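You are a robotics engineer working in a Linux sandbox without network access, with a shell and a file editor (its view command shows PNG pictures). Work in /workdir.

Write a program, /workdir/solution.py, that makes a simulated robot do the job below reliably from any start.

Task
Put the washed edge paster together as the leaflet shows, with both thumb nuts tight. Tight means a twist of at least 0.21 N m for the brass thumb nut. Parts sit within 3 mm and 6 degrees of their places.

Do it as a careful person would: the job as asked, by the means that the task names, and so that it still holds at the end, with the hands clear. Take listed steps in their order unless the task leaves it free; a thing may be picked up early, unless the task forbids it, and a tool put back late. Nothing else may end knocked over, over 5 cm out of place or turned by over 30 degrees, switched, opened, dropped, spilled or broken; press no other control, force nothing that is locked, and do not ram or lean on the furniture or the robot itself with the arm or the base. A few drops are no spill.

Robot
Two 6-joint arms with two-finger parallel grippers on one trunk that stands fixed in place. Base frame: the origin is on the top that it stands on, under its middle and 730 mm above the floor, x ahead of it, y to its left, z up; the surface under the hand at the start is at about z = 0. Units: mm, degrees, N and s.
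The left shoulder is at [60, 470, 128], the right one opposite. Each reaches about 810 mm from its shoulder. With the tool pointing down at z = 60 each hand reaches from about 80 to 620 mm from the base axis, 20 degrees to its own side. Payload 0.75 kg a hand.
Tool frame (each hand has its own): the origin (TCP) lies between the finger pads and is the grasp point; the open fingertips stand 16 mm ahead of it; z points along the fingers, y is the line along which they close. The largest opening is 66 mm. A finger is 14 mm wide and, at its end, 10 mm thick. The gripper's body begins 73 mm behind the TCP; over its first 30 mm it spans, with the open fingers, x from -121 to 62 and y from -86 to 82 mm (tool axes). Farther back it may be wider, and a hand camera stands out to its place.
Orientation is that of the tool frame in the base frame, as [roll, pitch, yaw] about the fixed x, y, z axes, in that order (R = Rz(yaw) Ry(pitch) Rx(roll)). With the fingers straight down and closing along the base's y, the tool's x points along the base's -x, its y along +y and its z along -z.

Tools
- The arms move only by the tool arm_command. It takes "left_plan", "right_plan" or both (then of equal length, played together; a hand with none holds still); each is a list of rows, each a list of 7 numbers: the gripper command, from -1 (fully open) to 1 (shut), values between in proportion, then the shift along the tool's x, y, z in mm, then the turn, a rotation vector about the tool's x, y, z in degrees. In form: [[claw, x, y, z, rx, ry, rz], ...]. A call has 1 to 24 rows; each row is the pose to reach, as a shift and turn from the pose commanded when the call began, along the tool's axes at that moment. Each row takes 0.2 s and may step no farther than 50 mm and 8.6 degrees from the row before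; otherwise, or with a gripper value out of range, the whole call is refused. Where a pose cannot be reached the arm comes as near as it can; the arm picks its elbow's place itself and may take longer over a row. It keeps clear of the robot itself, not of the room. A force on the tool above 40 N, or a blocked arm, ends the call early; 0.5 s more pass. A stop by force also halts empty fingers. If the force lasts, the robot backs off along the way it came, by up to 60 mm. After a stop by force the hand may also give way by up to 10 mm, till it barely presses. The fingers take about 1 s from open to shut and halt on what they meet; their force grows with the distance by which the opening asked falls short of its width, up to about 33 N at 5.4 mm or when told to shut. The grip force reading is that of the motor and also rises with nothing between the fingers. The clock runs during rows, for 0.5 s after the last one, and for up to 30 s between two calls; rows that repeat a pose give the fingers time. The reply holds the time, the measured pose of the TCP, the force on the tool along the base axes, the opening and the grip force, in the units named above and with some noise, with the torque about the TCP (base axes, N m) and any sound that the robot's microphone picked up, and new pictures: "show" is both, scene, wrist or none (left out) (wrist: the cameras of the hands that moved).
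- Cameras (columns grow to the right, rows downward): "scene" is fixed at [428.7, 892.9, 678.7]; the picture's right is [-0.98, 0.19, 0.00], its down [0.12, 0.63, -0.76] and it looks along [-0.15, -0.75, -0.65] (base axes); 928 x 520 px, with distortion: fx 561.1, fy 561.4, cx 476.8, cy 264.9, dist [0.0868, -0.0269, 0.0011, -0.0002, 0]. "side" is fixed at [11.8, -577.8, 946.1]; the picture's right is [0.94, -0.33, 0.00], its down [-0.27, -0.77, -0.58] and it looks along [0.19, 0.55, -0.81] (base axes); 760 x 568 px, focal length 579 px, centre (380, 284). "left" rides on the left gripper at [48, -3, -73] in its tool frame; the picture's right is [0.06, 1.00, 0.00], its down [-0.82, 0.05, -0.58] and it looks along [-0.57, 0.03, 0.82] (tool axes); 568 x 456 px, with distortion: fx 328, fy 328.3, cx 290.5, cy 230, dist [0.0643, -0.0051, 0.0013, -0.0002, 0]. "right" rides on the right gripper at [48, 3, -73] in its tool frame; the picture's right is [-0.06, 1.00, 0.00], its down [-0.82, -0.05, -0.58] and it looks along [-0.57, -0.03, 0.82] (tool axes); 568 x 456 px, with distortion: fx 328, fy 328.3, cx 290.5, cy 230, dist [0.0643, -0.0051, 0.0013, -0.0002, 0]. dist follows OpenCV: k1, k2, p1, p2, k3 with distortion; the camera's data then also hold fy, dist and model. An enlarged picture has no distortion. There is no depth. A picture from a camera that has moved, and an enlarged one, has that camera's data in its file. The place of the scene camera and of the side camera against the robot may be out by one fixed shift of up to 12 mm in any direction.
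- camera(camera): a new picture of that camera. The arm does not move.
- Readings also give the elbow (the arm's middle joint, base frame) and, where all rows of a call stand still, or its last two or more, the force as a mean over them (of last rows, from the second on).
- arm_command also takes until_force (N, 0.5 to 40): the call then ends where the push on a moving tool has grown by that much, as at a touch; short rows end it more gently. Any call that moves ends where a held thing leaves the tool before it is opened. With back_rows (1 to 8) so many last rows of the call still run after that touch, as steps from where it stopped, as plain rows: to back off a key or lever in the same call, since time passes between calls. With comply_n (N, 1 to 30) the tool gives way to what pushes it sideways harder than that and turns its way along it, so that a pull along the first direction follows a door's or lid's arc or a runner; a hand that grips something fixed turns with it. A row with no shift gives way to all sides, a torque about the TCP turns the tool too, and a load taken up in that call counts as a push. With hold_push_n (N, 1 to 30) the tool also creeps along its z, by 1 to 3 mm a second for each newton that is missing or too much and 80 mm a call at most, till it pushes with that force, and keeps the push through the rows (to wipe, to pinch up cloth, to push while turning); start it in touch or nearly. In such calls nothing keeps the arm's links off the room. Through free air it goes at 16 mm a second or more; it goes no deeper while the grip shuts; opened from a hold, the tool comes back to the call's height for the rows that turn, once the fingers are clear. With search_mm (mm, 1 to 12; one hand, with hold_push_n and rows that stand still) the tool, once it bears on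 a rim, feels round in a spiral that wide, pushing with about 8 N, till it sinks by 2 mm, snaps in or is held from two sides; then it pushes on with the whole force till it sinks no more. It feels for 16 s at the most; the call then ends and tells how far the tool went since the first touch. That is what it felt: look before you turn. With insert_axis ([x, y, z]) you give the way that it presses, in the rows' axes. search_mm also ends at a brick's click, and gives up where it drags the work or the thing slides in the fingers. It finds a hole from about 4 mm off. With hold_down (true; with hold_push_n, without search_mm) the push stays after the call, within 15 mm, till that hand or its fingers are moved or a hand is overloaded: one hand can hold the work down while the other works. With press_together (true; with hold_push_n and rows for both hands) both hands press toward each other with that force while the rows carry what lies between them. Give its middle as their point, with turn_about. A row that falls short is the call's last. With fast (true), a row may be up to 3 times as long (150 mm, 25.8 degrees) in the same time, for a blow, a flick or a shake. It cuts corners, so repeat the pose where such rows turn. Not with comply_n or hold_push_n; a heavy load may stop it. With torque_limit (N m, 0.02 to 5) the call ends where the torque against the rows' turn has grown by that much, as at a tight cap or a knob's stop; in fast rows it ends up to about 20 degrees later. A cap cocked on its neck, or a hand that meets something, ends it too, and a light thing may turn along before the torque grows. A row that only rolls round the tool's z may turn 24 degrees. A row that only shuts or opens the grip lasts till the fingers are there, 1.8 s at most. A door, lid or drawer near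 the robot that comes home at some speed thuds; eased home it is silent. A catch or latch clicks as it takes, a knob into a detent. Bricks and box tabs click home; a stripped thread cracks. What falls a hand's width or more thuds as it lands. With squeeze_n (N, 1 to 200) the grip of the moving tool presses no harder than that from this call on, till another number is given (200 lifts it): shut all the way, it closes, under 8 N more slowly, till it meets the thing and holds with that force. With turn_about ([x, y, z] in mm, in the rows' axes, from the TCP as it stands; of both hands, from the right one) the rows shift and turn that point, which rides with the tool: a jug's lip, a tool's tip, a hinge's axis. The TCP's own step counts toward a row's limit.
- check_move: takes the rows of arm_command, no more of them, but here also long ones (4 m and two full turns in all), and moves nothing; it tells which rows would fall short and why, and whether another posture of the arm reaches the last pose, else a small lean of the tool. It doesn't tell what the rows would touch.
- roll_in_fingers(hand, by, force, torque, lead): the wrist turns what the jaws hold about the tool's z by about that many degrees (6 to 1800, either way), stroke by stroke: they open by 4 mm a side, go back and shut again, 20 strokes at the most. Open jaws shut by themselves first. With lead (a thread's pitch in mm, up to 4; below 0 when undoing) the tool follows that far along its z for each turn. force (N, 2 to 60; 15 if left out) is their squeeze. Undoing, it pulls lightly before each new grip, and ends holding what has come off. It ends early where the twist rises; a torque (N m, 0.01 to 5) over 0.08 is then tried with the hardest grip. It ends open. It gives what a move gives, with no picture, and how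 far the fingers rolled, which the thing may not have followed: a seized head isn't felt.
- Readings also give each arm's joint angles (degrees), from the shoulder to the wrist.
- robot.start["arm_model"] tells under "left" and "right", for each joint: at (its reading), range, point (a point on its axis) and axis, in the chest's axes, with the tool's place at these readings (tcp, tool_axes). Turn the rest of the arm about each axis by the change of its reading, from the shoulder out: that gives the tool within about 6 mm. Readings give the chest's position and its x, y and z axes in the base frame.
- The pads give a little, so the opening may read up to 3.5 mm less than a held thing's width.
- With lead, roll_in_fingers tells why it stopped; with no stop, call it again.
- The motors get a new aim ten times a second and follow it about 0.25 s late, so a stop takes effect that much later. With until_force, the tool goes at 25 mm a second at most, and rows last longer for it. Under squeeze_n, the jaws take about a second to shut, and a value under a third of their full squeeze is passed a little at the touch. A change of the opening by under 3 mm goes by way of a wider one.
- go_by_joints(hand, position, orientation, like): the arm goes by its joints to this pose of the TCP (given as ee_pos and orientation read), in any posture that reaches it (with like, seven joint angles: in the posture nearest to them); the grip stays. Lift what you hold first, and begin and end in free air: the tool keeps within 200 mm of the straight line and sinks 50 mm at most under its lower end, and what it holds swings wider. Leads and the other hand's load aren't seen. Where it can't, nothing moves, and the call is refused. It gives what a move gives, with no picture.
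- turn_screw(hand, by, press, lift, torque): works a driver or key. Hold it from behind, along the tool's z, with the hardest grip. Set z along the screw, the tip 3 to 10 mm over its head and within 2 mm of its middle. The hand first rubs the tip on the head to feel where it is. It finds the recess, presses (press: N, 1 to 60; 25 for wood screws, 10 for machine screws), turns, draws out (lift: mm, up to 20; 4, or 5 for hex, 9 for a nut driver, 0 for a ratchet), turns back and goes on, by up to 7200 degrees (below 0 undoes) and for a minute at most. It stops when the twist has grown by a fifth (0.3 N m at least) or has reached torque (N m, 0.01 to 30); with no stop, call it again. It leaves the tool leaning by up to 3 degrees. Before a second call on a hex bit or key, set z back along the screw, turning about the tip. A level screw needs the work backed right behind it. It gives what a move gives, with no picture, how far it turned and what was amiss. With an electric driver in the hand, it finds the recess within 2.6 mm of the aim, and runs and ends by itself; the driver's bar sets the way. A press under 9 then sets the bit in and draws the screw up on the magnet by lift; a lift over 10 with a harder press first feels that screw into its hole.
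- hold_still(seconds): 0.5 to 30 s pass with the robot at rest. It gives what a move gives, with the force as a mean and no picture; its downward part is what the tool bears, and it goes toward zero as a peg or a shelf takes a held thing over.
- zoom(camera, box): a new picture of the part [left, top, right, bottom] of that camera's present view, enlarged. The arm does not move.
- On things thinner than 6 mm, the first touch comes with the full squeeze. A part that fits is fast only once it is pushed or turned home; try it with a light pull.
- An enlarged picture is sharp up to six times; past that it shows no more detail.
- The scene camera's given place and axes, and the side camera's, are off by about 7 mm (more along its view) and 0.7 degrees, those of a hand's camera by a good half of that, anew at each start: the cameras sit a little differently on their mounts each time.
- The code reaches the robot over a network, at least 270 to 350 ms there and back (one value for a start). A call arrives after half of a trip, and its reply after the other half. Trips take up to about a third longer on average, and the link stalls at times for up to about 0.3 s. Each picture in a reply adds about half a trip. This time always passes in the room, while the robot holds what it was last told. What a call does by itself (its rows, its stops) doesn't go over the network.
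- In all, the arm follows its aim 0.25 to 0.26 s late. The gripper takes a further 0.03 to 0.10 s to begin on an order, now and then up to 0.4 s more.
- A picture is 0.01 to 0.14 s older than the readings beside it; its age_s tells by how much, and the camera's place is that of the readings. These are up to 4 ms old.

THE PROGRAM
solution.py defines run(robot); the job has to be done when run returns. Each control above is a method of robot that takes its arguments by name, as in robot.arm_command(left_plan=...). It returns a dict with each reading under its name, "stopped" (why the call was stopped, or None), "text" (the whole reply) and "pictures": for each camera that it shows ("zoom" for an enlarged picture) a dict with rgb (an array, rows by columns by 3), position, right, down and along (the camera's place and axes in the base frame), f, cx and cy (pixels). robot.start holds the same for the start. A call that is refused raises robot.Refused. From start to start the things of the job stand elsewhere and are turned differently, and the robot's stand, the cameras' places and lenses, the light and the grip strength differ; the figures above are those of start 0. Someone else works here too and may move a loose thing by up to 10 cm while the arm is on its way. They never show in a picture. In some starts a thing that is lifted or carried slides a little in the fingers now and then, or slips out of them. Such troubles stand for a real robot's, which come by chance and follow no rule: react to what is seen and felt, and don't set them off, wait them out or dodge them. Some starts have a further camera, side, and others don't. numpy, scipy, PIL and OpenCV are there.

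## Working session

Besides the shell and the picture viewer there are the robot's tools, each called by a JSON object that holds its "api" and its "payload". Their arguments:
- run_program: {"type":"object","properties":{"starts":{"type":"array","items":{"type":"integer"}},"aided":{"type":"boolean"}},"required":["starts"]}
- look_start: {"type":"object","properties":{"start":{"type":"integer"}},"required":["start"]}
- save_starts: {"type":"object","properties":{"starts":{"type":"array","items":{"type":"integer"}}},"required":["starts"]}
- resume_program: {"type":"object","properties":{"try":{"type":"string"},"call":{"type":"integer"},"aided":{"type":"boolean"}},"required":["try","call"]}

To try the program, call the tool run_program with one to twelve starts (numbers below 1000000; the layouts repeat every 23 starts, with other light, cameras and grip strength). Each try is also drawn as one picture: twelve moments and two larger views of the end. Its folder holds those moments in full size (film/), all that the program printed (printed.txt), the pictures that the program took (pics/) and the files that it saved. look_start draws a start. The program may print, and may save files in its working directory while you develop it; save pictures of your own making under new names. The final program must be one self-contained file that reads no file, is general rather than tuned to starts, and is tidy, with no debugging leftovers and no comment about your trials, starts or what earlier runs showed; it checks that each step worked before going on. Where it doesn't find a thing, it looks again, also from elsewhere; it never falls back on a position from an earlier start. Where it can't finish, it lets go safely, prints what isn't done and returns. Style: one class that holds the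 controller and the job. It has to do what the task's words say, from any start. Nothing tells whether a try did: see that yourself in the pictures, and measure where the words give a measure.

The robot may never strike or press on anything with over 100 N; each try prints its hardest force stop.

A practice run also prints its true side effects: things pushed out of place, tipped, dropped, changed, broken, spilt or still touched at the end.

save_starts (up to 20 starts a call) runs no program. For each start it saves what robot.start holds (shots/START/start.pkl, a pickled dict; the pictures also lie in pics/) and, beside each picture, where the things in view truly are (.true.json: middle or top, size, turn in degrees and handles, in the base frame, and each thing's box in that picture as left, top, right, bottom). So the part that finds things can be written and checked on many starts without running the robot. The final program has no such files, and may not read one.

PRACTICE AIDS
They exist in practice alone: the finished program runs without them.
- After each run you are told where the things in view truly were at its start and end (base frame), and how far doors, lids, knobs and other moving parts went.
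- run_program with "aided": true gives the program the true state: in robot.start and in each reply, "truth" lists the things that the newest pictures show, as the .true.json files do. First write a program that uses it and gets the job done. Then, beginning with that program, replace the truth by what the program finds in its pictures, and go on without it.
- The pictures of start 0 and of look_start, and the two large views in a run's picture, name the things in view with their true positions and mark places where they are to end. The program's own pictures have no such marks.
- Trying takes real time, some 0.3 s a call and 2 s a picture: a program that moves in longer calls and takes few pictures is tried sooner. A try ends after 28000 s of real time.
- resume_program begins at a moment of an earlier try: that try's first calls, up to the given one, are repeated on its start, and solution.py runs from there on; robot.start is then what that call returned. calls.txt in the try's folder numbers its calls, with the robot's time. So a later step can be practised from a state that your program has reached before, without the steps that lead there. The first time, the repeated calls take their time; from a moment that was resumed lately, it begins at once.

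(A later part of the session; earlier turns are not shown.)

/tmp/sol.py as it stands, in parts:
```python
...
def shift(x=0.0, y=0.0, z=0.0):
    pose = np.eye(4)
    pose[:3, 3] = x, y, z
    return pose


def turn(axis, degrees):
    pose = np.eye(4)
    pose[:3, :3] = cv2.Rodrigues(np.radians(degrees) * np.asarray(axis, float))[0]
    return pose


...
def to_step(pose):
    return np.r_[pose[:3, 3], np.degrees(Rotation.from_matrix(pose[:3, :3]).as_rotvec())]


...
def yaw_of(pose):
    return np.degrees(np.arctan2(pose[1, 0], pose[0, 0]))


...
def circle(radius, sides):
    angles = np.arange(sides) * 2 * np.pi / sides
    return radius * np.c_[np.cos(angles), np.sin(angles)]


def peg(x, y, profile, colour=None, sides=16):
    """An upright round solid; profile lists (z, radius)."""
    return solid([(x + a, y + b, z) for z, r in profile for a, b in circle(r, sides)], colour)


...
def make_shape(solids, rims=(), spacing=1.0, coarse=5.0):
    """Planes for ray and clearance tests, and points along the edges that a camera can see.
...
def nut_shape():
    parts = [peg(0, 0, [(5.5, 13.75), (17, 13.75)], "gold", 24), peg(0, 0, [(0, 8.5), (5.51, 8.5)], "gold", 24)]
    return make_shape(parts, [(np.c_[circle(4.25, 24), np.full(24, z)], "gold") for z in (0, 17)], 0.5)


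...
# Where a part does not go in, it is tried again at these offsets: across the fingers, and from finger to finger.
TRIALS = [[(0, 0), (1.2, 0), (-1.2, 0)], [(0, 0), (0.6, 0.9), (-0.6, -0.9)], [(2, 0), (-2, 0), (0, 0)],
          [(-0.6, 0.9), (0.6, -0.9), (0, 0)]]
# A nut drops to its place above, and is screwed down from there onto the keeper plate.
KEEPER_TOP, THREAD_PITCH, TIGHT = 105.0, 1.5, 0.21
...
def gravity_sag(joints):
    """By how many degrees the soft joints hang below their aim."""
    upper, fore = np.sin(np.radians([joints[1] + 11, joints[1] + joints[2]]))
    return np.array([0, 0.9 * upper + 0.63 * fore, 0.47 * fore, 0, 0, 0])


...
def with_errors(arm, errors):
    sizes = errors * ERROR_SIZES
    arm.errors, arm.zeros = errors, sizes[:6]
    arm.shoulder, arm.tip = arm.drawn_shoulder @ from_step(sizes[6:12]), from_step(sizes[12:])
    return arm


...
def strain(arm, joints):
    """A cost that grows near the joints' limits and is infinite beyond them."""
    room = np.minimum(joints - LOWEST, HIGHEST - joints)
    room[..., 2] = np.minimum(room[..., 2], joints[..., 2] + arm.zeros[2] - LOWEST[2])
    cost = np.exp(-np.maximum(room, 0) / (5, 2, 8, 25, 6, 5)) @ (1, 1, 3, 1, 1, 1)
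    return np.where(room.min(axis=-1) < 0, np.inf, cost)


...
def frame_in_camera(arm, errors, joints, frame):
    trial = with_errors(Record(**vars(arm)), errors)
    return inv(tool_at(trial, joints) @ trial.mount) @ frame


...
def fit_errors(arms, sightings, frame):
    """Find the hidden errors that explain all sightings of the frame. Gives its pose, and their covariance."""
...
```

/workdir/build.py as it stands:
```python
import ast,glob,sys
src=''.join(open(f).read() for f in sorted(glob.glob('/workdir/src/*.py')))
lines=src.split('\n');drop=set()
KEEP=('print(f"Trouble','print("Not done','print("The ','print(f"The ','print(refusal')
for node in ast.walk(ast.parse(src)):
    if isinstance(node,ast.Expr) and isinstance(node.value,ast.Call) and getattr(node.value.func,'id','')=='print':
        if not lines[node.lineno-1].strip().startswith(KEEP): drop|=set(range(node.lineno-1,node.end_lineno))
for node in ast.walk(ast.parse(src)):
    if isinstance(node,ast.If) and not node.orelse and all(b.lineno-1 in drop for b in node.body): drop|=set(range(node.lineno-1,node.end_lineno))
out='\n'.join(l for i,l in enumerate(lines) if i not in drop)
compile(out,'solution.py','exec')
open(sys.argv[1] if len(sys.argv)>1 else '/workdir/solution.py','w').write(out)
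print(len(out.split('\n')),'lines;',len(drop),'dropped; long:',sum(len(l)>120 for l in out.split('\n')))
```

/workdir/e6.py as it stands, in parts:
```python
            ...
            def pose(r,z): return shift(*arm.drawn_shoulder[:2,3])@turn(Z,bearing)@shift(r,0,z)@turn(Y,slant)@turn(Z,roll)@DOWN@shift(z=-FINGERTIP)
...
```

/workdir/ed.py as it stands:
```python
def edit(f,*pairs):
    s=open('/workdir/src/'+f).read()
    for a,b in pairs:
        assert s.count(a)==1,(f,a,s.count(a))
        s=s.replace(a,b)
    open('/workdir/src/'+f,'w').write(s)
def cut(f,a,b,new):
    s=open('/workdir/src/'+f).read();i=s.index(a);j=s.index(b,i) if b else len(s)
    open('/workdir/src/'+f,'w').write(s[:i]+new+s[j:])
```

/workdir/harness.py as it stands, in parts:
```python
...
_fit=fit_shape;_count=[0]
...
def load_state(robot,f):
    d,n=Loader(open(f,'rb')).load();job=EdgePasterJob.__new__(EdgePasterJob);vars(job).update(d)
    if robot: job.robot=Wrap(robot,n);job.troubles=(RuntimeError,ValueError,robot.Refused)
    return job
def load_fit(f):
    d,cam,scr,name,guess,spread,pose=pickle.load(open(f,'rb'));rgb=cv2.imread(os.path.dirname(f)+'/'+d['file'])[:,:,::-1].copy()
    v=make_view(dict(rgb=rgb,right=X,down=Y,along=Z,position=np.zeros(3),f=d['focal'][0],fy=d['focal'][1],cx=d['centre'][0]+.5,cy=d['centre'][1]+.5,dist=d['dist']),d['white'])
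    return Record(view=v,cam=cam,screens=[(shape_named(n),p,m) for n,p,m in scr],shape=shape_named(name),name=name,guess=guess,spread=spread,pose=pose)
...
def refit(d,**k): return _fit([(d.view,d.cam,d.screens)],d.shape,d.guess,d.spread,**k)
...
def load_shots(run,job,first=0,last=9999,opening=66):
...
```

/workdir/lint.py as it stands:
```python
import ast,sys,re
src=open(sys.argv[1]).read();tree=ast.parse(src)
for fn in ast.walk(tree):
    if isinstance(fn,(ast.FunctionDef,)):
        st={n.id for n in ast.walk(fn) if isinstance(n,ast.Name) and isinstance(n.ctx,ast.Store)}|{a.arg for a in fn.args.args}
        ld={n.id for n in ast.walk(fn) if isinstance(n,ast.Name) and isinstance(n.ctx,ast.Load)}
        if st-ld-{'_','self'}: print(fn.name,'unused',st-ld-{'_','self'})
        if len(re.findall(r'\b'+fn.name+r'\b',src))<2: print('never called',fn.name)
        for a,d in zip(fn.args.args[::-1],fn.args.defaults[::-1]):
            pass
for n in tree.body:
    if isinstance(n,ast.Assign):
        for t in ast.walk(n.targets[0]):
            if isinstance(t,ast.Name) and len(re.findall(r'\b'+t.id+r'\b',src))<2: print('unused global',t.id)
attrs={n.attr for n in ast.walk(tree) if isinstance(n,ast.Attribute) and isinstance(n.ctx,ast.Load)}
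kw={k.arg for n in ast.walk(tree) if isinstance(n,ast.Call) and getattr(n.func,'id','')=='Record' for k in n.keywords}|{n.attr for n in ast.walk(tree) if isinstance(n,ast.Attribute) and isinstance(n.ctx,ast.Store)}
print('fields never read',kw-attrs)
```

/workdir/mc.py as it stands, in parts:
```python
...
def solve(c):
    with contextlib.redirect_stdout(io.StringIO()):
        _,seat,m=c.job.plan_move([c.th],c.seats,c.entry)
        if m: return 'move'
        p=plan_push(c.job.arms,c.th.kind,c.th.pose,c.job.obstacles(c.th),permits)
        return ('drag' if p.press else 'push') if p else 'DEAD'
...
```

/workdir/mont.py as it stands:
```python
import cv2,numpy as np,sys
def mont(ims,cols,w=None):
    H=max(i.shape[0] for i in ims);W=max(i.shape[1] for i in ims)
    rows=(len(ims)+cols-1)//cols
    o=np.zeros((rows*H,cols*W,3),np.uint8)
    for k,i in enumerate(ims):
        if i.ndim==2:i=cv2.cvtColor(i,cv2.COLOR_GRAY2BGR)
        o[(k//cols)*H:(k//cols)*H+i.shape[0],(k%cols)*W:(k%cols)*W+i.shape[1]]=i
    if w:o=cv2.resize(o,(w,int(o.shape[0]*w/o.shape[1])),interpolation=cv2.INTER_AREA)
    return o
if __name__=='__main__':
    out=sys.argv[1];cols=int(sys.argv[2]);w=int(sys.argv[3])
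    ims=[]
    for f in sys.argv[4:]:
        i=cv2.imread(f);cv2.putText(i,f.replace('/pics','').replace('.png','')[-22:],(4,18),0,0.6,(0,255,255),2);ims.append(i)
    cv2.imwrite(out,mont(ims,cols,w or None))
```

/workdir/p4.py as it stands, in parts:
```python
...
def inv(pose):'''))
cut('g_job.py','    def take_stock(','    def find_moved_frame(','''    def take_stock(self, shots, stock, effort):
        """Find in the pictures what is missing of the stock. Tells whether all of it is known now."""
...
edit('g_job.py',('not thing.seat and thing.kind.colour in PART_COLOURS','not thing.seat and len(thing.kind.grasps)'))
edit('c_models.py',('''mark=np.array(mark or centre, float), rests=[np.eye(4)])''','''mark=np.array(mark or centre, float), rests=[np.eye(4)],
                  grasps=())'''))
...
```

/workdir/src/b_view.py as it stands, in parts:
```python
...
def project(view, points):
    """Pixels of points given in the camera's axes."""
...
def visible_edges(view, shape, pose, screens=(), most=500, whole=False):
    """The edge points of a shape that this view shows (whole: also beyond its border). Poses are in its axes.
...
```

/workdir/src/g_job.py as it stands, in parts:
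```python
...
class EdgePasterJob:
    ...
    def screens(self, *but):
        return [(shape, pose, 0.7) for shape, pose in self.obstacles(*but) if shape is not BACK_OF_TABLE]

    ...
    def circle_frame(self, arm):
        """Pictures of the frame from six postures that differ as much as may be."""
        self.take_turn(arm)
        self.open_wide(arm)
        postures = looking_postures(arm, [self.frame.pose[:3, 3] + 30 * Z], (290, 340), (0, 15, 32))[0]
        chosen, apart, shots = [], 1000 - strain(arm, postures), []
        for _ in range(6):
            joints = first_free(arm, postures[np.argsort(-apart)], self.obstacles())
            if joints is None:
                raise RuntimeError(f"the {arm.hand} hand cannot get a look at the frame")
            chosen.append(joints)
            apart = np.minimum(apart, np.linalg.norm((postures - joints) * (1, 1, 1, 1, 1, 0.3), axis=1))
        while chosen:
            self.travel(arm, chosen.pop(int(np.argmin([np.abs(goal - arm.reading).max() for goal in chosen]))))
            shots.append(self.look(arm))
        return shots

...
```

```bash
cd /workdir; export OMP_NUM_THREADS=1; cat > t61.py <<'E'
exec(open('/workdir/harness.py').read())
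import re
name=sys.argv[1]
OFF=[o for t in TRIALS for o in t]
pts=[]
for r in sorted(glob.glob('runs/05[457]*')+glob.glob('runs/04[015]*')):
    if not os.path.exists(r+'/log.txt'): continue
    txt=open(r+'/log.txt').read();parts=re.split(r'== call \d+ t=\S+ ',txt)[1:]
    for p in parts:
        if p.split('\n')[0]!=name or 'dip 4.5' not in p: continue
        k=-1;R=None;rows=[]
        for l in p.split('\n'):
            m=re.match(r'\[(\d+)\]\[(\d+)\]  frame:',l)
            if m:
                d=pickle.load(open(f'{r}/f/fit{int(m[1]):03d}.pkl','rb'));R=d[2][0][1][:2,:2]
            m=re.match(r'    dip (\S+) (\S+) z \S+ \[(.*)\]',l)
            if m and R is not None:
                miss=np.array(m[3].split(),float)
                if m[1]=='4.5':
                    k+=1;rows.append([*(np.linalg.solve(R,miss[:2])+OFF[k%12]),miss[2],miss[2],k])
                elif rows: rows[-1][3]=min(rows[-1][3],miss[2])
            m=re.match(r'    z (\S+) miss \[(.*)\]',l)
            if m and rows and rows[-1][3]<=-3 and len(rows[-1])==5:
                miss=np.array(m[2].split(),float);rows[-1]+=list(np.linalg.solve(R,miss[:2]))
        for row in rows: pts.append((r[5:],row))
im=np.full((800,800,3),255,np.uint8);P=lambda x,y:(int(400+100*x),int(400-100*y))
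for g in range(-4,5): cv2.line(im,P(g,-4),P(g,4),(200,200,200) if g else (0,0,0));cv2.line(im,P(-4,g),P(4,g),(200,200,200) if g else (0,0,0))
for n,row in pts:
    c=(0,160,0) if row[2]<-1.5 else (255,0,0) if row[3]<=-3 else (0,0,255)
    cv2.circle(im,P(*row[:2]),5,c,-1 if row[4]==0 else 1)
    if len(row)>5: cv2.drawMarker(im,P(*row[5:7]),(0,0,0),cv2.MARKER_CROSS,8)
f=np.array([row[5:7] for n,row in pts if len(row)>5]);print(len(f),f.mean(0),f.std(0))
cv2.imwrite('v/a.jpg',im)
E
python3 t61.py "thumb nut"
```

```text
103 [-0.78  0.05] [0.81 0.7 ]
```

View /workdir/v/a.jpg

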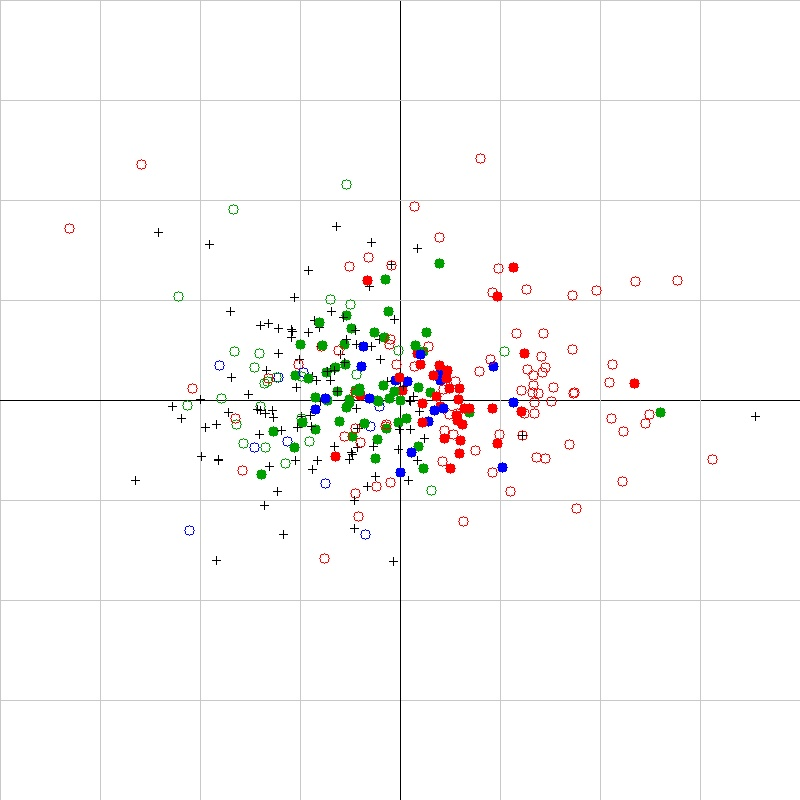

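```bash
cd /workdir; export OMP_NUM_THREADS=1; i=0; for k in "keeper plate" "wiper" "brass bearing" "blue bearing" "trough" "feed table"; do i=$((i+1)); echo $k; python3 t61.py "$k"; cp v/a.jpg v/k$i.jpg; done; python3 mont.py v/a.jpg 3 1800 v/k[1-6].jpg
```

```text
keeper plate
103 [-0.14  0.06] [0.54 0.69]
wiper
53 [0.24 0.12] [0.84 0.68]
brass bearing
104 [-0.44  0.02] [0.93 0.76]
blue bearing
105 [-0.15  0.06] [0.88 0.63]
trough
55 [0.11 0.15] [0.76 0.6 ]
feed table
49 [0.05 0.04] [0.87 0.79]
```

View /workdir/v/a.jpg

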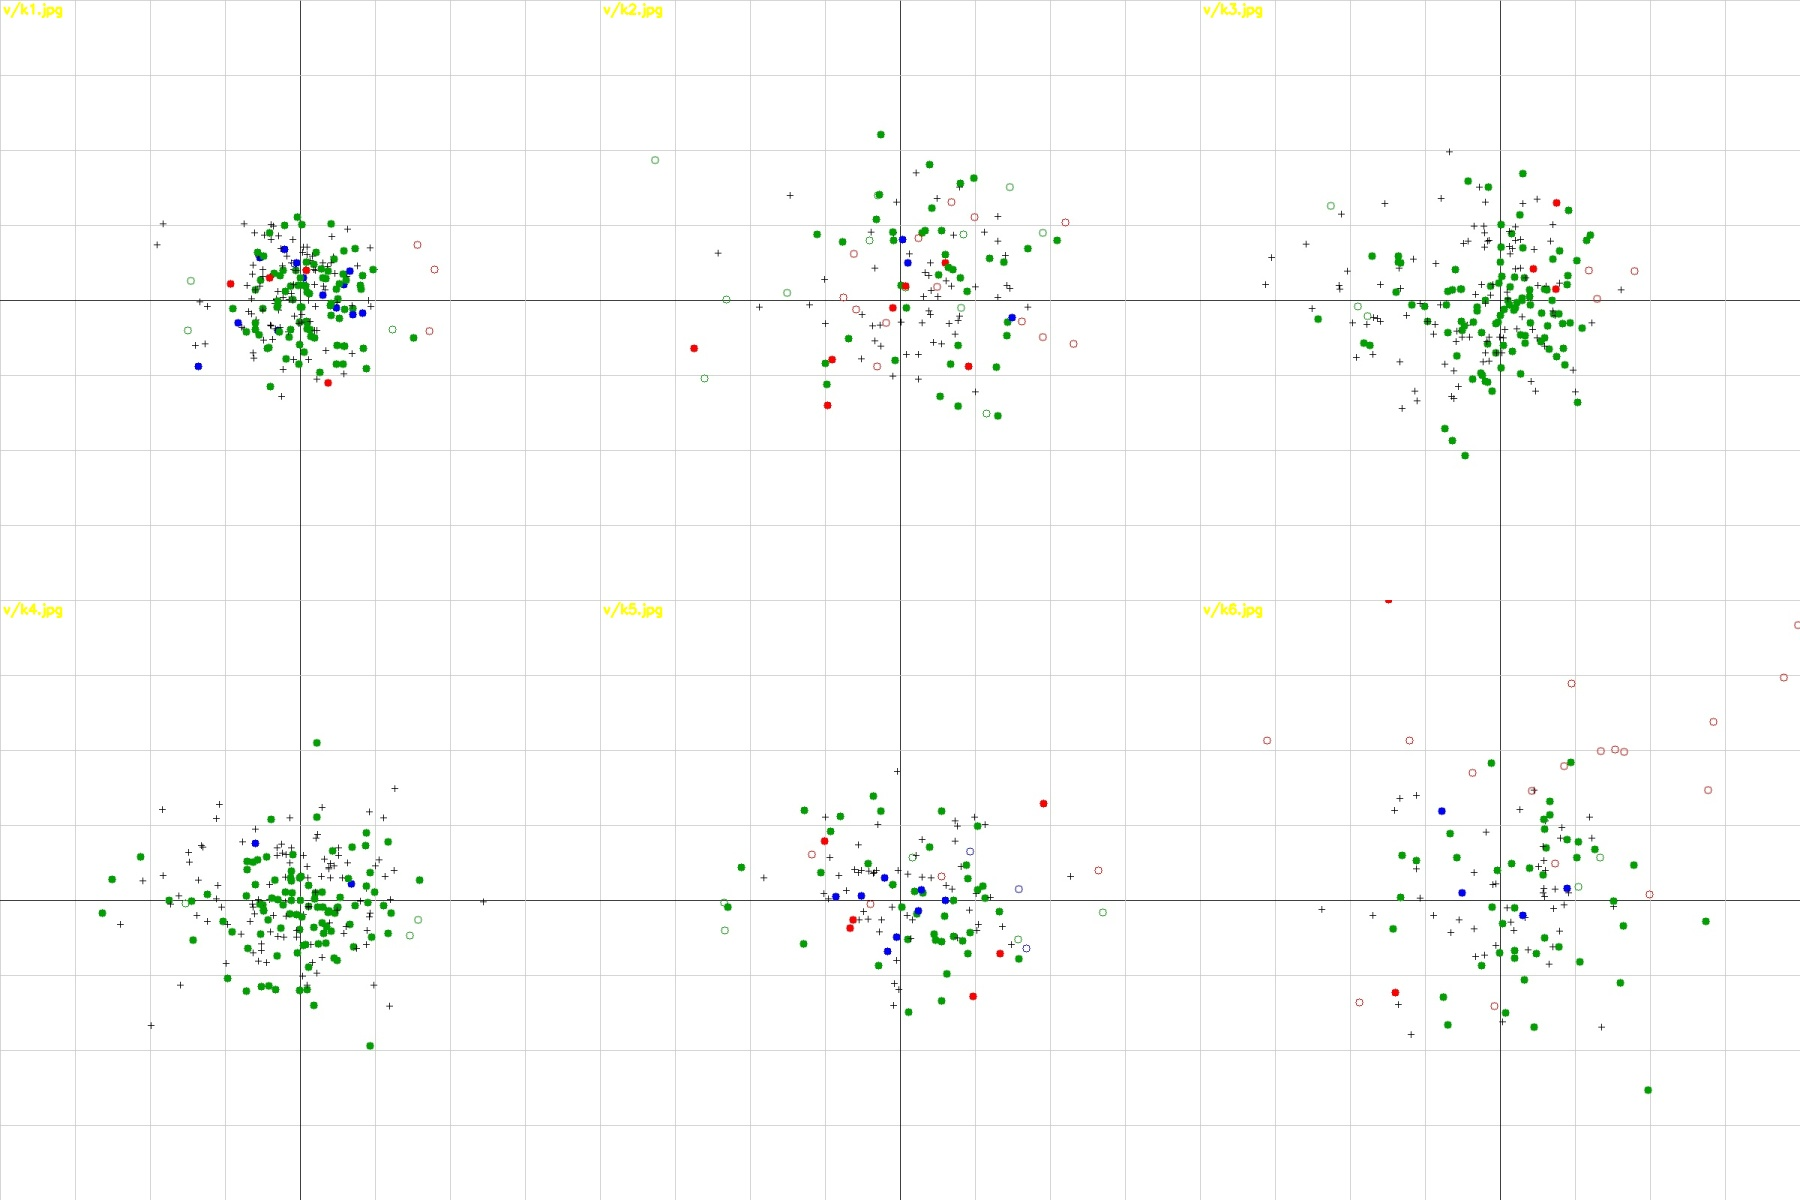

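```bash
cd /workdir; export OMP_NUM_THREADS=1; python3 - <<'E'
exec(open('/workdir/harness.py').read())
import re
ims=[];steps=[]
for r in sorted(glob.glob('runs/057*')):
    txt=open(r+'/log.txt').read()
    ms=list(re.finditer(r'\[(\d+)\]\[(\d+)\]  held thumb nut',txt))
    d=load_fit(f'{r}/f/fit{int(ms[2][1]):03d}.pkl')
    tool=d.screens[0][1];print(r[-3:],to_step(inv(tool)@d.pose@inv(turn(Z,yaw_of(inv(tool)@d.pose@DOWN)))).round(1)[:3],(inv(tool)@d.pose)[:3,2].round(3))
    if len(ims)<6:
        p=project(d.view,(inv(d.cam)@d.pose@shift(z=12))[:3,3]).astype(int);rgb=d.view.rgb[p[1]-65:p[1]+65,p[0]-65:p[0]+65,::-1]
        im=cv2.resize(np.ascontiguousarray(rgb),None,fx=5,fy=5,interpolation=cv2.INTER_CUBIC)
        b=inv(d.cam);e=visible_edges(d.view,d.shape,b@d.pose,[(s,b@q,m) for s,q,m in d.screens])
        for px in e.pixel: cv2.circle(im,tuple(np.int32(((px-p+65+0.5)*5-0.5).round())),1,(255,0,255),-1)
        ims.append(im)
cv2.imwrite('v/a.jpg',np.vstack([np.hstack(ims[:3]),np.hstack(ims[3:])]))
E
```

```text
149 [-2.8 -0.2 20.9] [ 0.19  0.01 -0.98]
150 [-1.8  0.  20.4] [ 0.03  0.   -1.  ]
151 [-0.8 -0.2 21.5] [ 0.01  0.   -1.  ]
152 [-0.2 -0.3 21.5] [ 0.01  0.   -1.  ]
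153 [-1.1 -0.1 23. ] [ 0.02  0.01 -1.  ]
154 [-1.9  0.2 23.4] [ 0.02  0.   -1.  ]
155 [-1.9 -0.2 21.8] [ 0.03 -0.   -1.  ]
156 [-0.8 -0.  20.8] [ 0.02 -0.01 -1.  ]
157 [-0.1 -0.2 22.7] [ 0.01 -0.01 -1.  ]
158 [-2.2  0.1 22.5] [ 0.02 -0.01 -1.  ]
```

View /workdir/v/a.jpg

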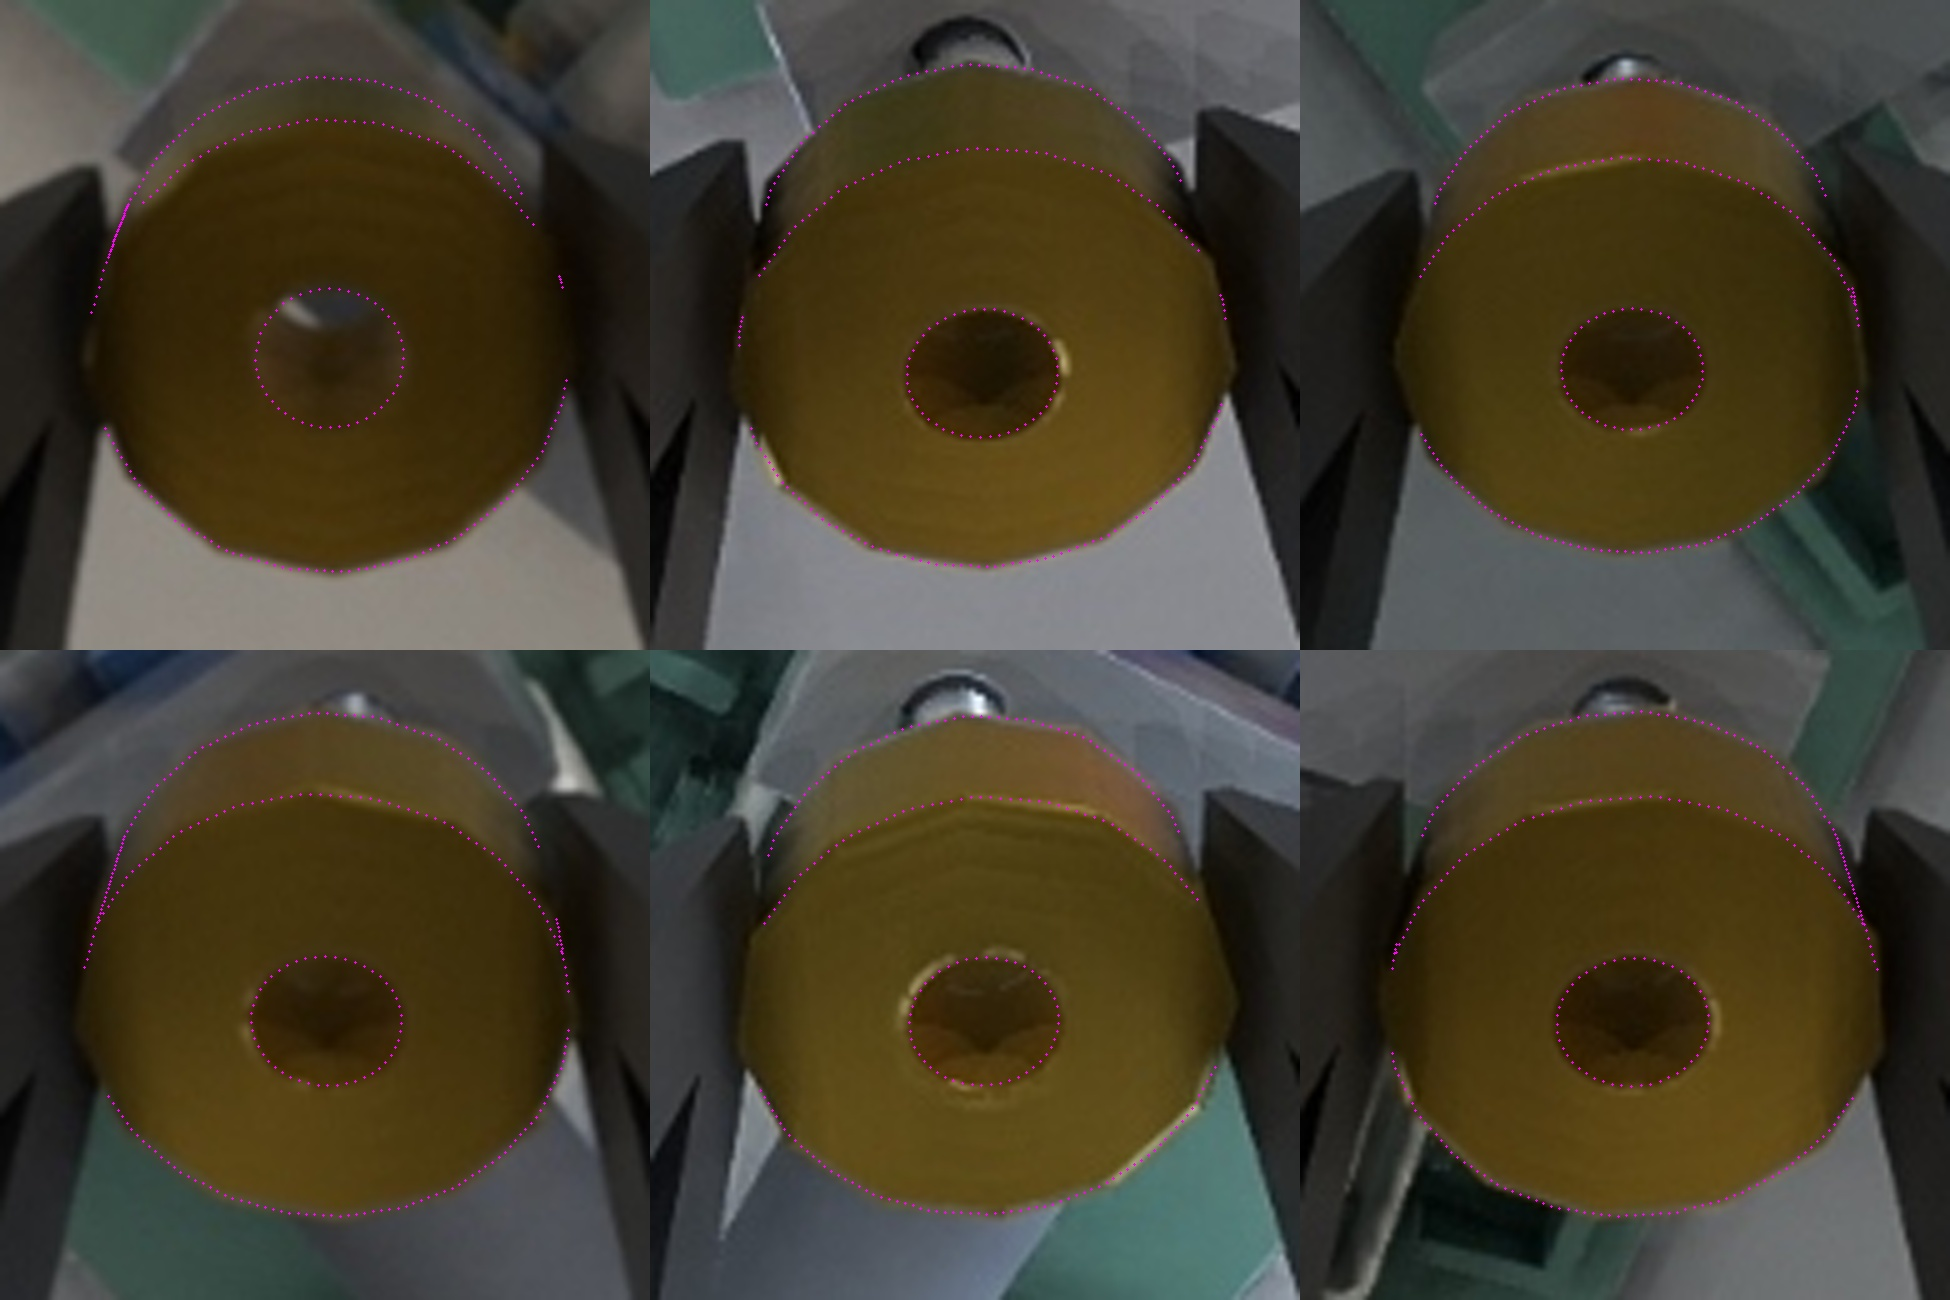

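```bash
cd /workdir; export OMP_NUM_THREADS=1; cat > t62.py <<'E'
exec(open('/workdir/harness.py').read())
import re
def nut(z0,r,h=17,hole=4.25):
    parts = [peg(0, 0, [(z0, r), (h, r)], "gold", 24), peg(0, 0, [(0, 8.5), (z0+.01, 8.5)], "gold", 24)]
    return make_shape(parts, [(np.c_[circle(hole, 24), np.full(24, z)], "gold") for z in (0, h)], 0.5)
sets=[]
for r in sorted(glob.glob('runs/05[457]*')):
    txt=open(r+'/log.txt').read()
    for p in re.split(r'== call \d+ t=\S+ ',txt)[1:]:
        ms=list(re.finditer(r'\[(\d+)\]\[(\d+)\]  held thumb nut',p))
        if len(ms)>=3 and 'dip' in p:
            ds=[load_fit(f'{r}/f/fit{int(m[1]):03d}.pkl') for m in ms[:3]];sets.append(ds)
    if len(sets)>=24: break
for args in eval(sys.argv[1]):
    sh=nut(*args);out=[]
    for ds in sets:
        g0=h=inv(ds[0].screens[0][1])@ds[0].guess
        for d in ds:
            tool=d.screens[0][1];f=_fit([(d.view,d.cam,d.screens)],sh,tool@h,d.spread);h=inv(tool)@f.pose
        old=inv(tool)@d.pose
        out.append(np.r_[(h-old)[:3,3],(h-g0)[:3,3],np.degrees(h[0,2]-g0[0,2]),f.support])
    out=np.array(out);print(args,'vs old',np.median(out,0)[:3].round(2),'vs grip',np.median(out,0)[3:6].round(2),'tilt',np.median(out[:,6]).round(2),'sup',out[:,7].mean().round(3),flush=True)
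E
python3 t62.py "[(5.5,13.75),(6,13.75),(6.3,13.75),(6,13.6),(6,13.85),(6,14)]"
```

```text
(5.5, 13.75) vs old [ 0.03  0.   -0.  ] vs grip [-0.42 -0.01 -0.38] tilt 0.57 sup 0.886
(6, 13.75) vs old [ 0.39  0.01 -0.35] vs grip [-0.08 -0.01 -0.69] tilt 0.08 sup 0.895
(6.3, 13.75) vs old [ 0.67  0.01 -0.53] vs grip [ 0.22 -0.01 -0.87] tilt -0.15 sup 0.894
(6, 13.6) vs old [ 0.86  0.02 -1.08] vs grip [ 0.36 -0.02 -1.49] tilt 0.35 sup 0.872
(6, 13.85) vs old [0.14 0.01 0.15] vs grip [-0.34 -0.03 -0.19] tilt -0.01 sup 0.905
(6, 14) vs old [-0.26 -0.02  0.88] vs grip [-0.73 -0.05  0.46] tilt -0.07 sup 0.916
```

```bash
cd /workdir; export OMP_NUM_THREADS=1; cat > t63.py <<'E'
exec(open('/workdir/harness.py').read())
import re
r=sys.argv[1];st=sorted(glob.glob(f'runs/{r}/f/state*.pkl'),key=lambda f:int(re.findall(r'\d+',f)[-1]))[0]
job=load_state(None,st);n=int(re.findall(r'\d+',st)[-1]);shots=load_shots(r,job,0,n)
txt=open(f'runs/{r}/log.txt').read();S=[]
for m in re.finditer(r'\[(\d+)\](\w+) calibration',txt):
    d=load_fit(f'runs/{r}/f/fit{int(m[1]):03d}.pkl');arm=job.arms[m[2]=='right']
    shot=min(shots,key=lambda s:np.abs(s.view.rgb[::8,::8].astype(float)-d.view.rgb[::8,::8]).mean())
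    f=refit(d);S.append((arm,shot.joints,inv(d.cam)@d.pose,f.covariance));print(m[1],m[2],shot.joints.round(0),np.sqrt(np.diag(f.covariance)).round(2),f.count)
def go(S):
    for a in job.arms: with_errors(a,0*a.errors)
    fr=job.frame.pose
    for _ in range(2): fr,_c=fit_errors(job.arms,S,fr)
    return fr
fr=go(S);print([np.linalg.norm(a.errors).round(1) for a in job.arms],fr[:2,3]);print((job.arms[1].errors).round(1))
for a,j,seen,c in S: print(a.hand,to_step(inv(frame_in_camera(a,a.errors,j,fr))@seen).round(1))
for k in range(len(S)):
    fr=go(S[:k]+S[k+1:]);a,j,seen,c=S[k];print(k,[np.linalg.norm(a.errors).round(1) for a in job.arms],fr[:2,3].round(1),to_step(inv(frame_in_camera(a,a.errors,j,fr))@seen).round(1))
E
python3 t63.py 057_start150
```

```text
5 left [-81.  29.  44.  15.  79. 130.] [0.27 0.31 0.76 0.27 0.3  0.19] 400
6 left [-67.  19.  77. -14.  48. 146.] [0.25 0.3  0.53 0.24 0.19 0.15] 400
7 left [-88.  10.  99.  48.  31. 121.] [0.26 0.29 0.48 0.23 0.2  0.16] 400
8 left [-77.  30.  43.  -6.  92. -42.] [0.28 0.39 0.63 0.31 0.21 0.18] 400
9 left [-50.  38.  44. -50.  90. -77.] [0.32 0.36 0.63 0.27 0.23 0.17] 400
10 left [-74.  10.  81. -17.  55. -89.] [0.25 0.39 0.66 0.29 0.2  0.16] 400
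11 right [ -5. -40. 138.  52.  89.  77.] [0.3  0.45 0.66 0.31 0.33 0.24] 400
12 right [ 69. -14. 105.   2.  78. 124.] [0.21 0.17 0.48 0.19 0.2  0.12] 400
13 right [118.  -3. 107. -46. 103. -64.] [0.34 0.21 0.53 0.19 0.21 0.12] 400
14 right [ 103.  -70.  147.  -37.   65. -137.] [0.28 0.34 0.54 0.23 0.22 0.16] 400
15 right [  34.  -30.  126.   20.   64. -150.] [0.26 0.3  0.47 0.22 0.2  0.14] 400
16 right [  53.   24.   51.    4.  114. -159.] [0.39 0.25 0.63 0.22 0.2  0.13] 400
[np.float64(2.1), np.float64(5.8)] [ 196.02 -173.72]
[-0.8 -0.3 -0.1  1.1  1.1 -0.5  0.2 -0.8  3.6 -0.3  2.1 -0.  -0.2  0.1  3.4  0.3  0.6 -0.1]
left [ 0.   0.1 -0.2 -0.1 -0.1  0. ]
left [ 0.  -0.1 -0.1  0.   0.  -0.1]
left [-0.  -0.2 -0.  -0.1 -0.   0. ]
left [ 0.2 -0.  -0.1  0.  -0.1  0.1]
left [ 0.  -0.1  0.2  0.  -0.   0. ]
left [-0.1  0.1 -0.1  0.1  0.   0. ]
right [ 0.2 -0.3  0.7 -0.1 -0.1 -0.5]
right [-0.6  1.1  0.6  0.4 -0.1 -0.1]
right [-0.1  1.6  1.5  0.3  0.3  0.3]
right [ 0.3 -2.5 -1.2 -0.3  0.   0.1]
right [ 0.7  0.  -0.1  0.  -0.2 -0. ]
right [-1.1 -0.4 -1.4  0.3 -0.4 -0.2]
0 [np.float64(2.0), np.float64(5.8)] [ 196. -174.] [-0.1  0.3 -0.3 -0.1 -0.1  0. ]
1 [np.float64(2.1), np.float64(5.8)] [ 195.8 -173.7] [ 0.1 -0.1 -0.1  0.1  0.  -0.1]
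2 [np.float64(2.1), np.float64(5.8)] [ 195.9 -173.8] [-0.1 -0.3  0.1 -0.2 -0.   0. ]
3 [np.float64(2.0), np.float64(5.8)] [ 196.1 -173.7] [ 0.4 -0.1 -0.1  0.1 -0.1  0.1]
4 [np.float64(2.0), np.float64(5.8)] [ 196.  -173.5] [-0.3 -0.5  0.7  0.   0.   0. ]
5 [np.float64(2.1), np.float64(5.8)] [ 196.1 -173.6] [-0.1  0.2 -0.2  0.1  0.   0. ]
6 [np.float64(2.1), np.float64(6.1)] [ 196.1 -173.6] [ 1.  -0.1  1.3  0.  -0.  -0.8]
7 [np.float64(2.1), np.float64(5.2)] [ 196.4 -173.8] [-1.5  3.1  1.3  0.7 -0.4 -0. ]
8 [np.float64(2.1), np.float64(5.5)] [ 195.1 -174. ] [0.2 4.  2.5 0.6 0.1 0.6]
9 [np.float64(2.0), np.float64(2.5)] [ 193.4 -175.4] [ 1.6 -6.8 -5.9 -0.8  0.1 -0.1]
10 [np.float64(2.1), np.float64(5.8)] [ 196.2 -173.6] [ 1.7  0.3  0.2  0.1 -0.4 -0. ]
11 [np.float64(2.1), np.float64(6.8)] [ 196.8 -173. ] [-2.2 -1.5 -2.6  0.3 -0.5 -0.3]
```

```bash
cd /workdir; export OMP_NUM_THREADS=1; cat > t64.py <<'E'
exec(open('/workdir/harness.py').read())
import re
for r in sorted(glob.glob('runs/05[457]*')):
    r=r[5:];st=sorted(glob.glob(f'runs/{r}/f/state*.pkl'),key=lambda f:int(re.findall(r'\d+',f)[-1]))[0]
    job=load_state(None,st);n=int(re.findall(r'\d+',st)[-1]);shots=load_shots(r,job,0,n)
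    txt=open(f'runs/{r}/log.txt').read();S=[]
    for m in re.finditer(r'\[(\d+)\](\w+) calibration',txt):
        d=load_fit(f'runs/{r}/f/fit{int(m[1]):03d}.pkl');arm=job.arms[m[2]=='right']
        shot=min(shots,key=lambda s:np.abs(s.view.rgb[::8,::8].astype(float)-d.view.rgb[::8,::8]).mean())
        S.append((arm,shot.joints,inv(d.cam)@d.pose,np.diag([.3,.3,.55,.25,.22,.16])**2))
    def go(S):
        for a in job.arms: with_errors(a,0*a.errors)
        return fit_errors(job.arms,S,job.frame.pose)[0]
    for k in range(len(S)):
        a,j,seen,c=S[k]
        if j[1]<-25:
            fr=go(S[:k]+S[k+1:]);print(r,j.round(),round(gravity_sag(j)[1],2),to_step(inv(frame_in_camera(a,a.errors,j,fr))@seen).round(1),flush=True)
E
python3 t64.py | sort -k1,1 | cut -c5-
```

```text
start132 [  98.  -35.  144.  -53.   38. -112.] 0.23 [-0.   0.3  0.   0.2  0.  -0. ]
start132 [ 45. -33. 142.  56.  43.  98.] 0.26 [ 0.6  0.   0.3  0.2 -0.   0. ]
start133 [  73.  -28.  138.  -47.   32. -141.] 0.33 [ 1.   0.   0.7 -0.1 -0.2 -0.1]
start133 [ 42. -32. 141.  39.  24. 129.] 0.27 [-0.2 -1.4 -0.1  0.  -0.  -0.3]
start138 [ -45.  -33.  142.  -35.   22. -134.] 0.26 [ 0.3 -0.1  0.1  0.   0.1  0.1]
start138 [-76. -28. 137.  49.  33. 138.] 0.34 [-0.6  0.4 -0.1  0.  -0.   0. ]
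start139 [-74. -25. 137.  37.  19. 140.] 0.36 [ 0.2 -0.1  0.3  0.2  0.1  0.1]
start141 [ 33. -30. 140.  50.  29. 113.] 0.3 [ 0.2 -0.1  0.  -0.2  0.  -0. ]
start142 [  80.  -41.  147.  -37.   27. -137.] 0.16 [ 0.4  0.3 -0.2  0.2  0.1  0. ]
start142 [ 31. -28. 138.  59.  53.  87.] 0.33 [ 0.5 -0.3 -0.   0.2 -0.  -0.2]
start143 [ 54. -36. 135.  11.  28. 163.] 0.24 [ 0.5  0.9 -0.8  0.1  0.  -0.1]
start146 [  79.  -28.  137.  -50.   36. -135.] 0.33 [-2.8  0.5  3.1  0.2  0.4  0.1]
start146 [ 47. -35. 143.  29.  22. 141.] 0.24 [ 2.8  0.9 -2.7 -0.1 -0.4 -0.2]
start147 [  76.  -27.  137.  -49.   34. -137.] 0.34 [-0.1  0.1  0.3  0.1 -0.1  0.1]
start147 [ 46. -32. 142.  33.  21. 137.] 0.27 [ 0.2 -0.2  0.3 -0.1  0.1  0. ]
start148 [  69.  -39.  145.  -19.   22. -161.] 0.19 [ 0.4  1.3  0.8  0.1  0.1 -0. ]
start148 [ 36. -30. 139.  52.  40. 124.] 0.31 [ 1.  -0.2 -1.1 -0.  -0.1 -0.1]
start150 [  34.  -30.  126.   20.   64. -150.] 0.33 [ 1.4  0.2 -0.2  0.  -0.4 -0. ]
start150 [ -5. -40. 138.  52.  89.  77.] 0.19 [ 0.7  0.4  0.7  0.  -0.1 -0.8]
start150 [ 103.  -70.  147.  -37.   65. -137.] -0.16 [ 1.5 -6.8 -5.8 -0.8  0.1 -0.1]
start155 [  96.  -35.  144.  -53.   37. -113.] 0.23 [-0.   0.2  0.2  0.2 -0.1 -0.1]
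start155 [ 45. -32. 142.  56.  43.  97.] 0.27 [ 0.2 -0.2  0.3  0.1 -0.1  0. ]
start156 [  74.  -28.  138.  -49.   32. -139.] 0.34 [ 0.2  0.4  0.3 -0.  -0.1  0. ]
start156 [ 44. -32. 142.  37.  22. 132.] 0.27 [ 0.2 -0.6  0.3  0.1  0.  -0.2]
```

```bash
cd /workdir; python3 - <<'E'
from ed import *
edit('c_models.py',('peg(0, 0, [(5.5, 13.75), (17, 13.75)], "gold", 24), peg(0, 0, [(0, 8.5), (5.51, 8.5)], "gold", 24)',
 'peg(0, 0, [(6, 13.75), (17, 13.75)], "gold", 24), peg(0, 0, [(0, 8.5), (6.01, 8.5)], "gold", 24)'),
('''TRIALS = [[(0, 0), (1.2, 0), (-1.2, 0)], [(0, 0), (0.6, 0.9), (-0.6, -0.9)], [(2, 0), (-2, 0), (0, 0)],
          [(-0.6, 0.9), (0.6, -0.9), (0, 0)]]
''','''TRIALS = [[(0, 0), (-1.2, 0), (1.2, 0)], [(0, 0), (-0.6, 0.9), (0.6, -0.9)], [(-0.6, -0.9), (0.6, 0.9), (-2.2, 0)],
          [(0, 0), (2.2, 0), (-1.6, 1.6)], [(-1.6, -1.6), (1.6, 1.6), (1.6, -1.6)]]
'''))
edit('g_job.py',('''        chosen, apart, shots = [], 1000 - strain(arm, postures), []
''','''        # Leaning far back, the upper arm falls to the other side of its play, which it never does at work.
        postures = postures[postures[:, 1] > -40]
        chosen, apart, shots = [], 1000 - strain(arm, postures), []
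'''))
E
python3 build.py /tmp/sol.py; python3 lint.py /tmp/sol.py; grep -n "right\|left" runs/057_start155/replies.txt | sed -n 600,645p | cut -c1-220
```

```text
2497 lines; 26 dropped; long: 0
never called __init__
fields never read {None}
```

```bash
cd /workdir; cat > t65.py <<'E'
import glob,re,numpy as np
for r in sorted(glob.glob('runs/04[015]*')+glob.glob('runs/05[457]*')):
    try: txt=open(r+'/log.txt').read()
    except: continue
    for p in re.split(r'== call \d+ t=\S+ ',txt)[1:]:
        hs=[(np.array(m[2].split(),float),m[1]) for m in re.finditer(r'held [a-z ]+: (\S+) of \d+ \[(.*?)\]',p)]
        tr=[t[:70].replace('the right hand was held up: stopped in','').replace('the left hand was held up: stopped in','') for t in re.findall(r'Trouble: (.*)',p)]
        big=[(i,h,s) for i,(h,s) in enumerate(hs) if np.linalg.norm(h[:3])>4 or np.linalg.norm(h[3:])>14]
        if big or any('left' in t for t in tr):
            print(r[-3:],p.split('\n')[0],[f'#{i} {s} {h[[0,2,4]]}' for i,h,s in big],tr[:1],'thud' in p)
E
python3 t65.py
```

```text
108 thumb nut ['#0 0.42 [ 5.2 16.7  7.5]'] [' row 1 (left hand): the held thin'] False
108 wiper ['#1 0.91 [ 0.4  9.6 -6.3]'] [] False
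113 brass bearing [] [' row 11 (left hand): the held thi'] False
113 feed table ['#1 0.96 [ 0.8  5.5 -2.2]'] [] False
t92 wiper ['#1 0.86 [ 0.2  7.1 -0.8]'] [] False
t95 brass bearing ['#0 0.81 [-3.9 13.5  0.2]'] [] False
t95 keeper plate ['#1 0.96 [  5.8   3.  -32.8]'] [] False
t95 feed table ['#2 0.86 [ 0.2  4.4 -0.4]'] [] False
t96 blue bearing ['#1 0.85 [ 0.7  4.1 -0.8]'] [] False
100 steel roller ['#1 0.67 [1.2 7.2 5.6]'] [] False
104 steel roller ['#0 0.68 [ 0.8 -5.4  1.9]'] ['the steel roller has slid too far in the fingers.'] False
104 feed table [] [' row 18 (left hand): the held thi'] True
106 trough ['#0 0.98 [ 0.1  4.2 -0.3]'] [] False
106 thumb nut ['#1 0.81 [-1.3  6.6  0.9]'] [] False
t97 thumb nut [] [' row 1 (left hand): the held thin'] False
t98 trough ['#1 0.94 [-0.9 11.9 -2.7]'] [] False
t98 brass bearing [] [' row 1 (left hand): the held thin'] True
t98 keeper plate ['#1 0.92 [  4.    3.1 -27.4]'] [] False
125 steel roller ['#0 0.55 [ 2.7  5.2 -2.1]'] [] False
126 blue bearing ['#0 0.86 [  1.1   7.2 -16.1]'] [] False
127 rubber roller ['#1 0.80 [  4.5   3.1 -35.9]'] ['the rubber roller has slid too far in the fingers.'] False
128 trough ['#1 0.98 [ 0.3  5.7 -1.7]', '#2 0.99 [ 0.3  4.9 -1.6]'] [] False
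128 blue bearing ['#1 0.88 [ 0.4  4.9 -3.1]'] [] False
128 thumb nut [] ['the thumb nut has left the fingers.'] False
129 trough ['#1 0.79 [-1.3  5.9  1.1]'] [] False
131 feed table ['#1 0.77 [ 0.4  5.9 -1.3]'] [] False
133 trough ['#1 0.98 [ 0.6  6.  -1.6]'] [] False
133 feed table ['#1 0.85 [ 0.2  5.6 -1. ]'] [] False
138 blue bearing ['#1 0.88 [ 0.2  5.5 -4.7]'] [] False
141 brass bearing [] ['the brass bearing has left the fingers.'] False
141 keeper plate ['#2 0.96 [  3.4   0.2 -20.5]'] [] False
141 feed table [] [' row 9 (left hand): the held thin'] False
141 wiper ['#1 0.99 [ 0.4  7.3 -1.4]'] [] False
143 thumb nut ['#1 0.60 [-6.   4.4 10.4]'] [] True
143 thumb nut [] ['something is in the way of the left hand.'] False
143 thumb nut [] ['something is in the way of the left hand.'] False
143 thumb nut [] ['something is in the way of the left hand.'] False
143 thumb nut [] [' row 9 (left hand): the held thin'] False
143 feed table ['#1 0.93 [1.  6.5 1.8]'] [] False
147 trough ['#2 0.95 [-2.2  6.2 -2. ]'] [] False
147 brass bearing [] [' row 9 (left hand): the held thin'] False
147 steel roller ['#0 0.60 [-0.5 -4.2  1.5]'] [' row 10 (right hand): the held t'] False
149 wiper ['#1 0.87 [ 0.4  6.3 -0.8]'] [] False
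150 rubber roller ['#1 0.84 [  2.2   1.1 -15.9]'] [] False
152 brass bearing ['#0 0.86 [-3.7 21.1 -0.2]'] [] False
152 rubber roller ['#3 0.81 [ 0.7  4.  -0.2]'] [] False
152 feed table ['#1 0.80 [ 0.6 11.7 -1.6]'] [] False
152 feed table ['#3 0.89 [2.2 5.8 5.4]'] [] False
154 trough ['#1 0.94 [-0.   5.2 -1.4]'] [] False
154 rubber roller [] ['the rubber roller has left the fingers.'] False
154 keeper plate [] ['the keeper plate has left the fingers.'] False
154 feed table ['#1 0.77 [ 1.2  5.2 -3.1]'] [] False
155 wiper ['#0 0.89 [-2.  19.2 -0.5]'] [' row 1 (left hand): the held thin'] False
155 wiper ['#0 0.43 [-1.5  5.7 -1.1]'] [' row 1 (left hand): the held thin'] False
```

```bash
cd /workdir; grep -n -B4 -A22 "21.1 .*-0.2" runs/057_start152/log.txt | grep -A26 -B4 "held brass" | head -60 | cut -c1-150
```

```text
62-brass bearing: left hand, cost 0.5, to the frame
63-[33][34]  brass bearing: 0.79 of 400 [-0.4 -1.1 -1.1 -0.2  0.  -0. ]
64-  at the part [-0.2 -1.  -0.   0.1  0.   0. ]
65-  closed to 25.4 on 26
66:[35][36]  held brass bearing: 0.86 of 400 [-3.7  0.2 21.1  0.  -0.2 -0. ] 25.5
67-  vantage [46]
68-[37][38]  held brass bearing: 0.78 of 400 [-0.3  0.1  0.2  0.1  0.4 -0. ] 25.4
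69-[39][40]  frame: 0.82 of 400 [ 0.   0.   0.4 -0.   0.  -0.1]
70-  room 8.7
71-    z 106.4 miss [-0.7 -0.2 -2.9  0.   0.  -0. ]
72-[41][42]  held brass bearing: 0.76 of 400 [ 0.   0.  -0.   0.1  0.  -0. ] 25.4
73-[43][44]  frame: 0.84 of 400 [ 0.1  0.   0.5  0.   0.  -0.1]
74-  room 8.7
75-    z 98.5 miss [-0.5 -0.2 -0.7  0.1 -0.   0.1]
76-    lining up [-0.5 -0.2  4.3] [ 0.1 -0.   0.1]
77-    lining up [-0.5 -0.1  3.9] [ 0.2 -0.   0.1]
78-    lining up [ 0.6 -0.7  3.5] [-0.2 -0.   0. ]
79-    lining up [ 0.3 -0.3  3.3] [-0.1  0.1  0. ]
80-    dip 4.5 0.0 z 93.5 [ 0.2 -1.5 -2.6  0.2  0.3 -0.1]
81-    dip 4 3.5 z 93.5 [-1.1 -1.2 -6.9  0.8  0.7 -0.2]
82-    z 34.0 miss [-1.  -0.8 -0.1  0.   0.1 -0.1]
83-== call 112 t=261.2 brass bearing
84-[45][46]  frame: 0.82 of 400 [0.2 0.  0.3 0.  0.  0. ]
85-[47][48]  seated brass bearing: 0.72 of 384 [ 0.2 -0.2 -1.4 -0.1 -0.1 -0.4]
86-== call 115 t=265.3 brass bearing
87-brass bearing: left hand, cost 1.7, to the table
88-[49][50]  brass bearing: 0.80 of 400 [-0.8 -1.5 -0.7  0.2  0.   0.7]
```

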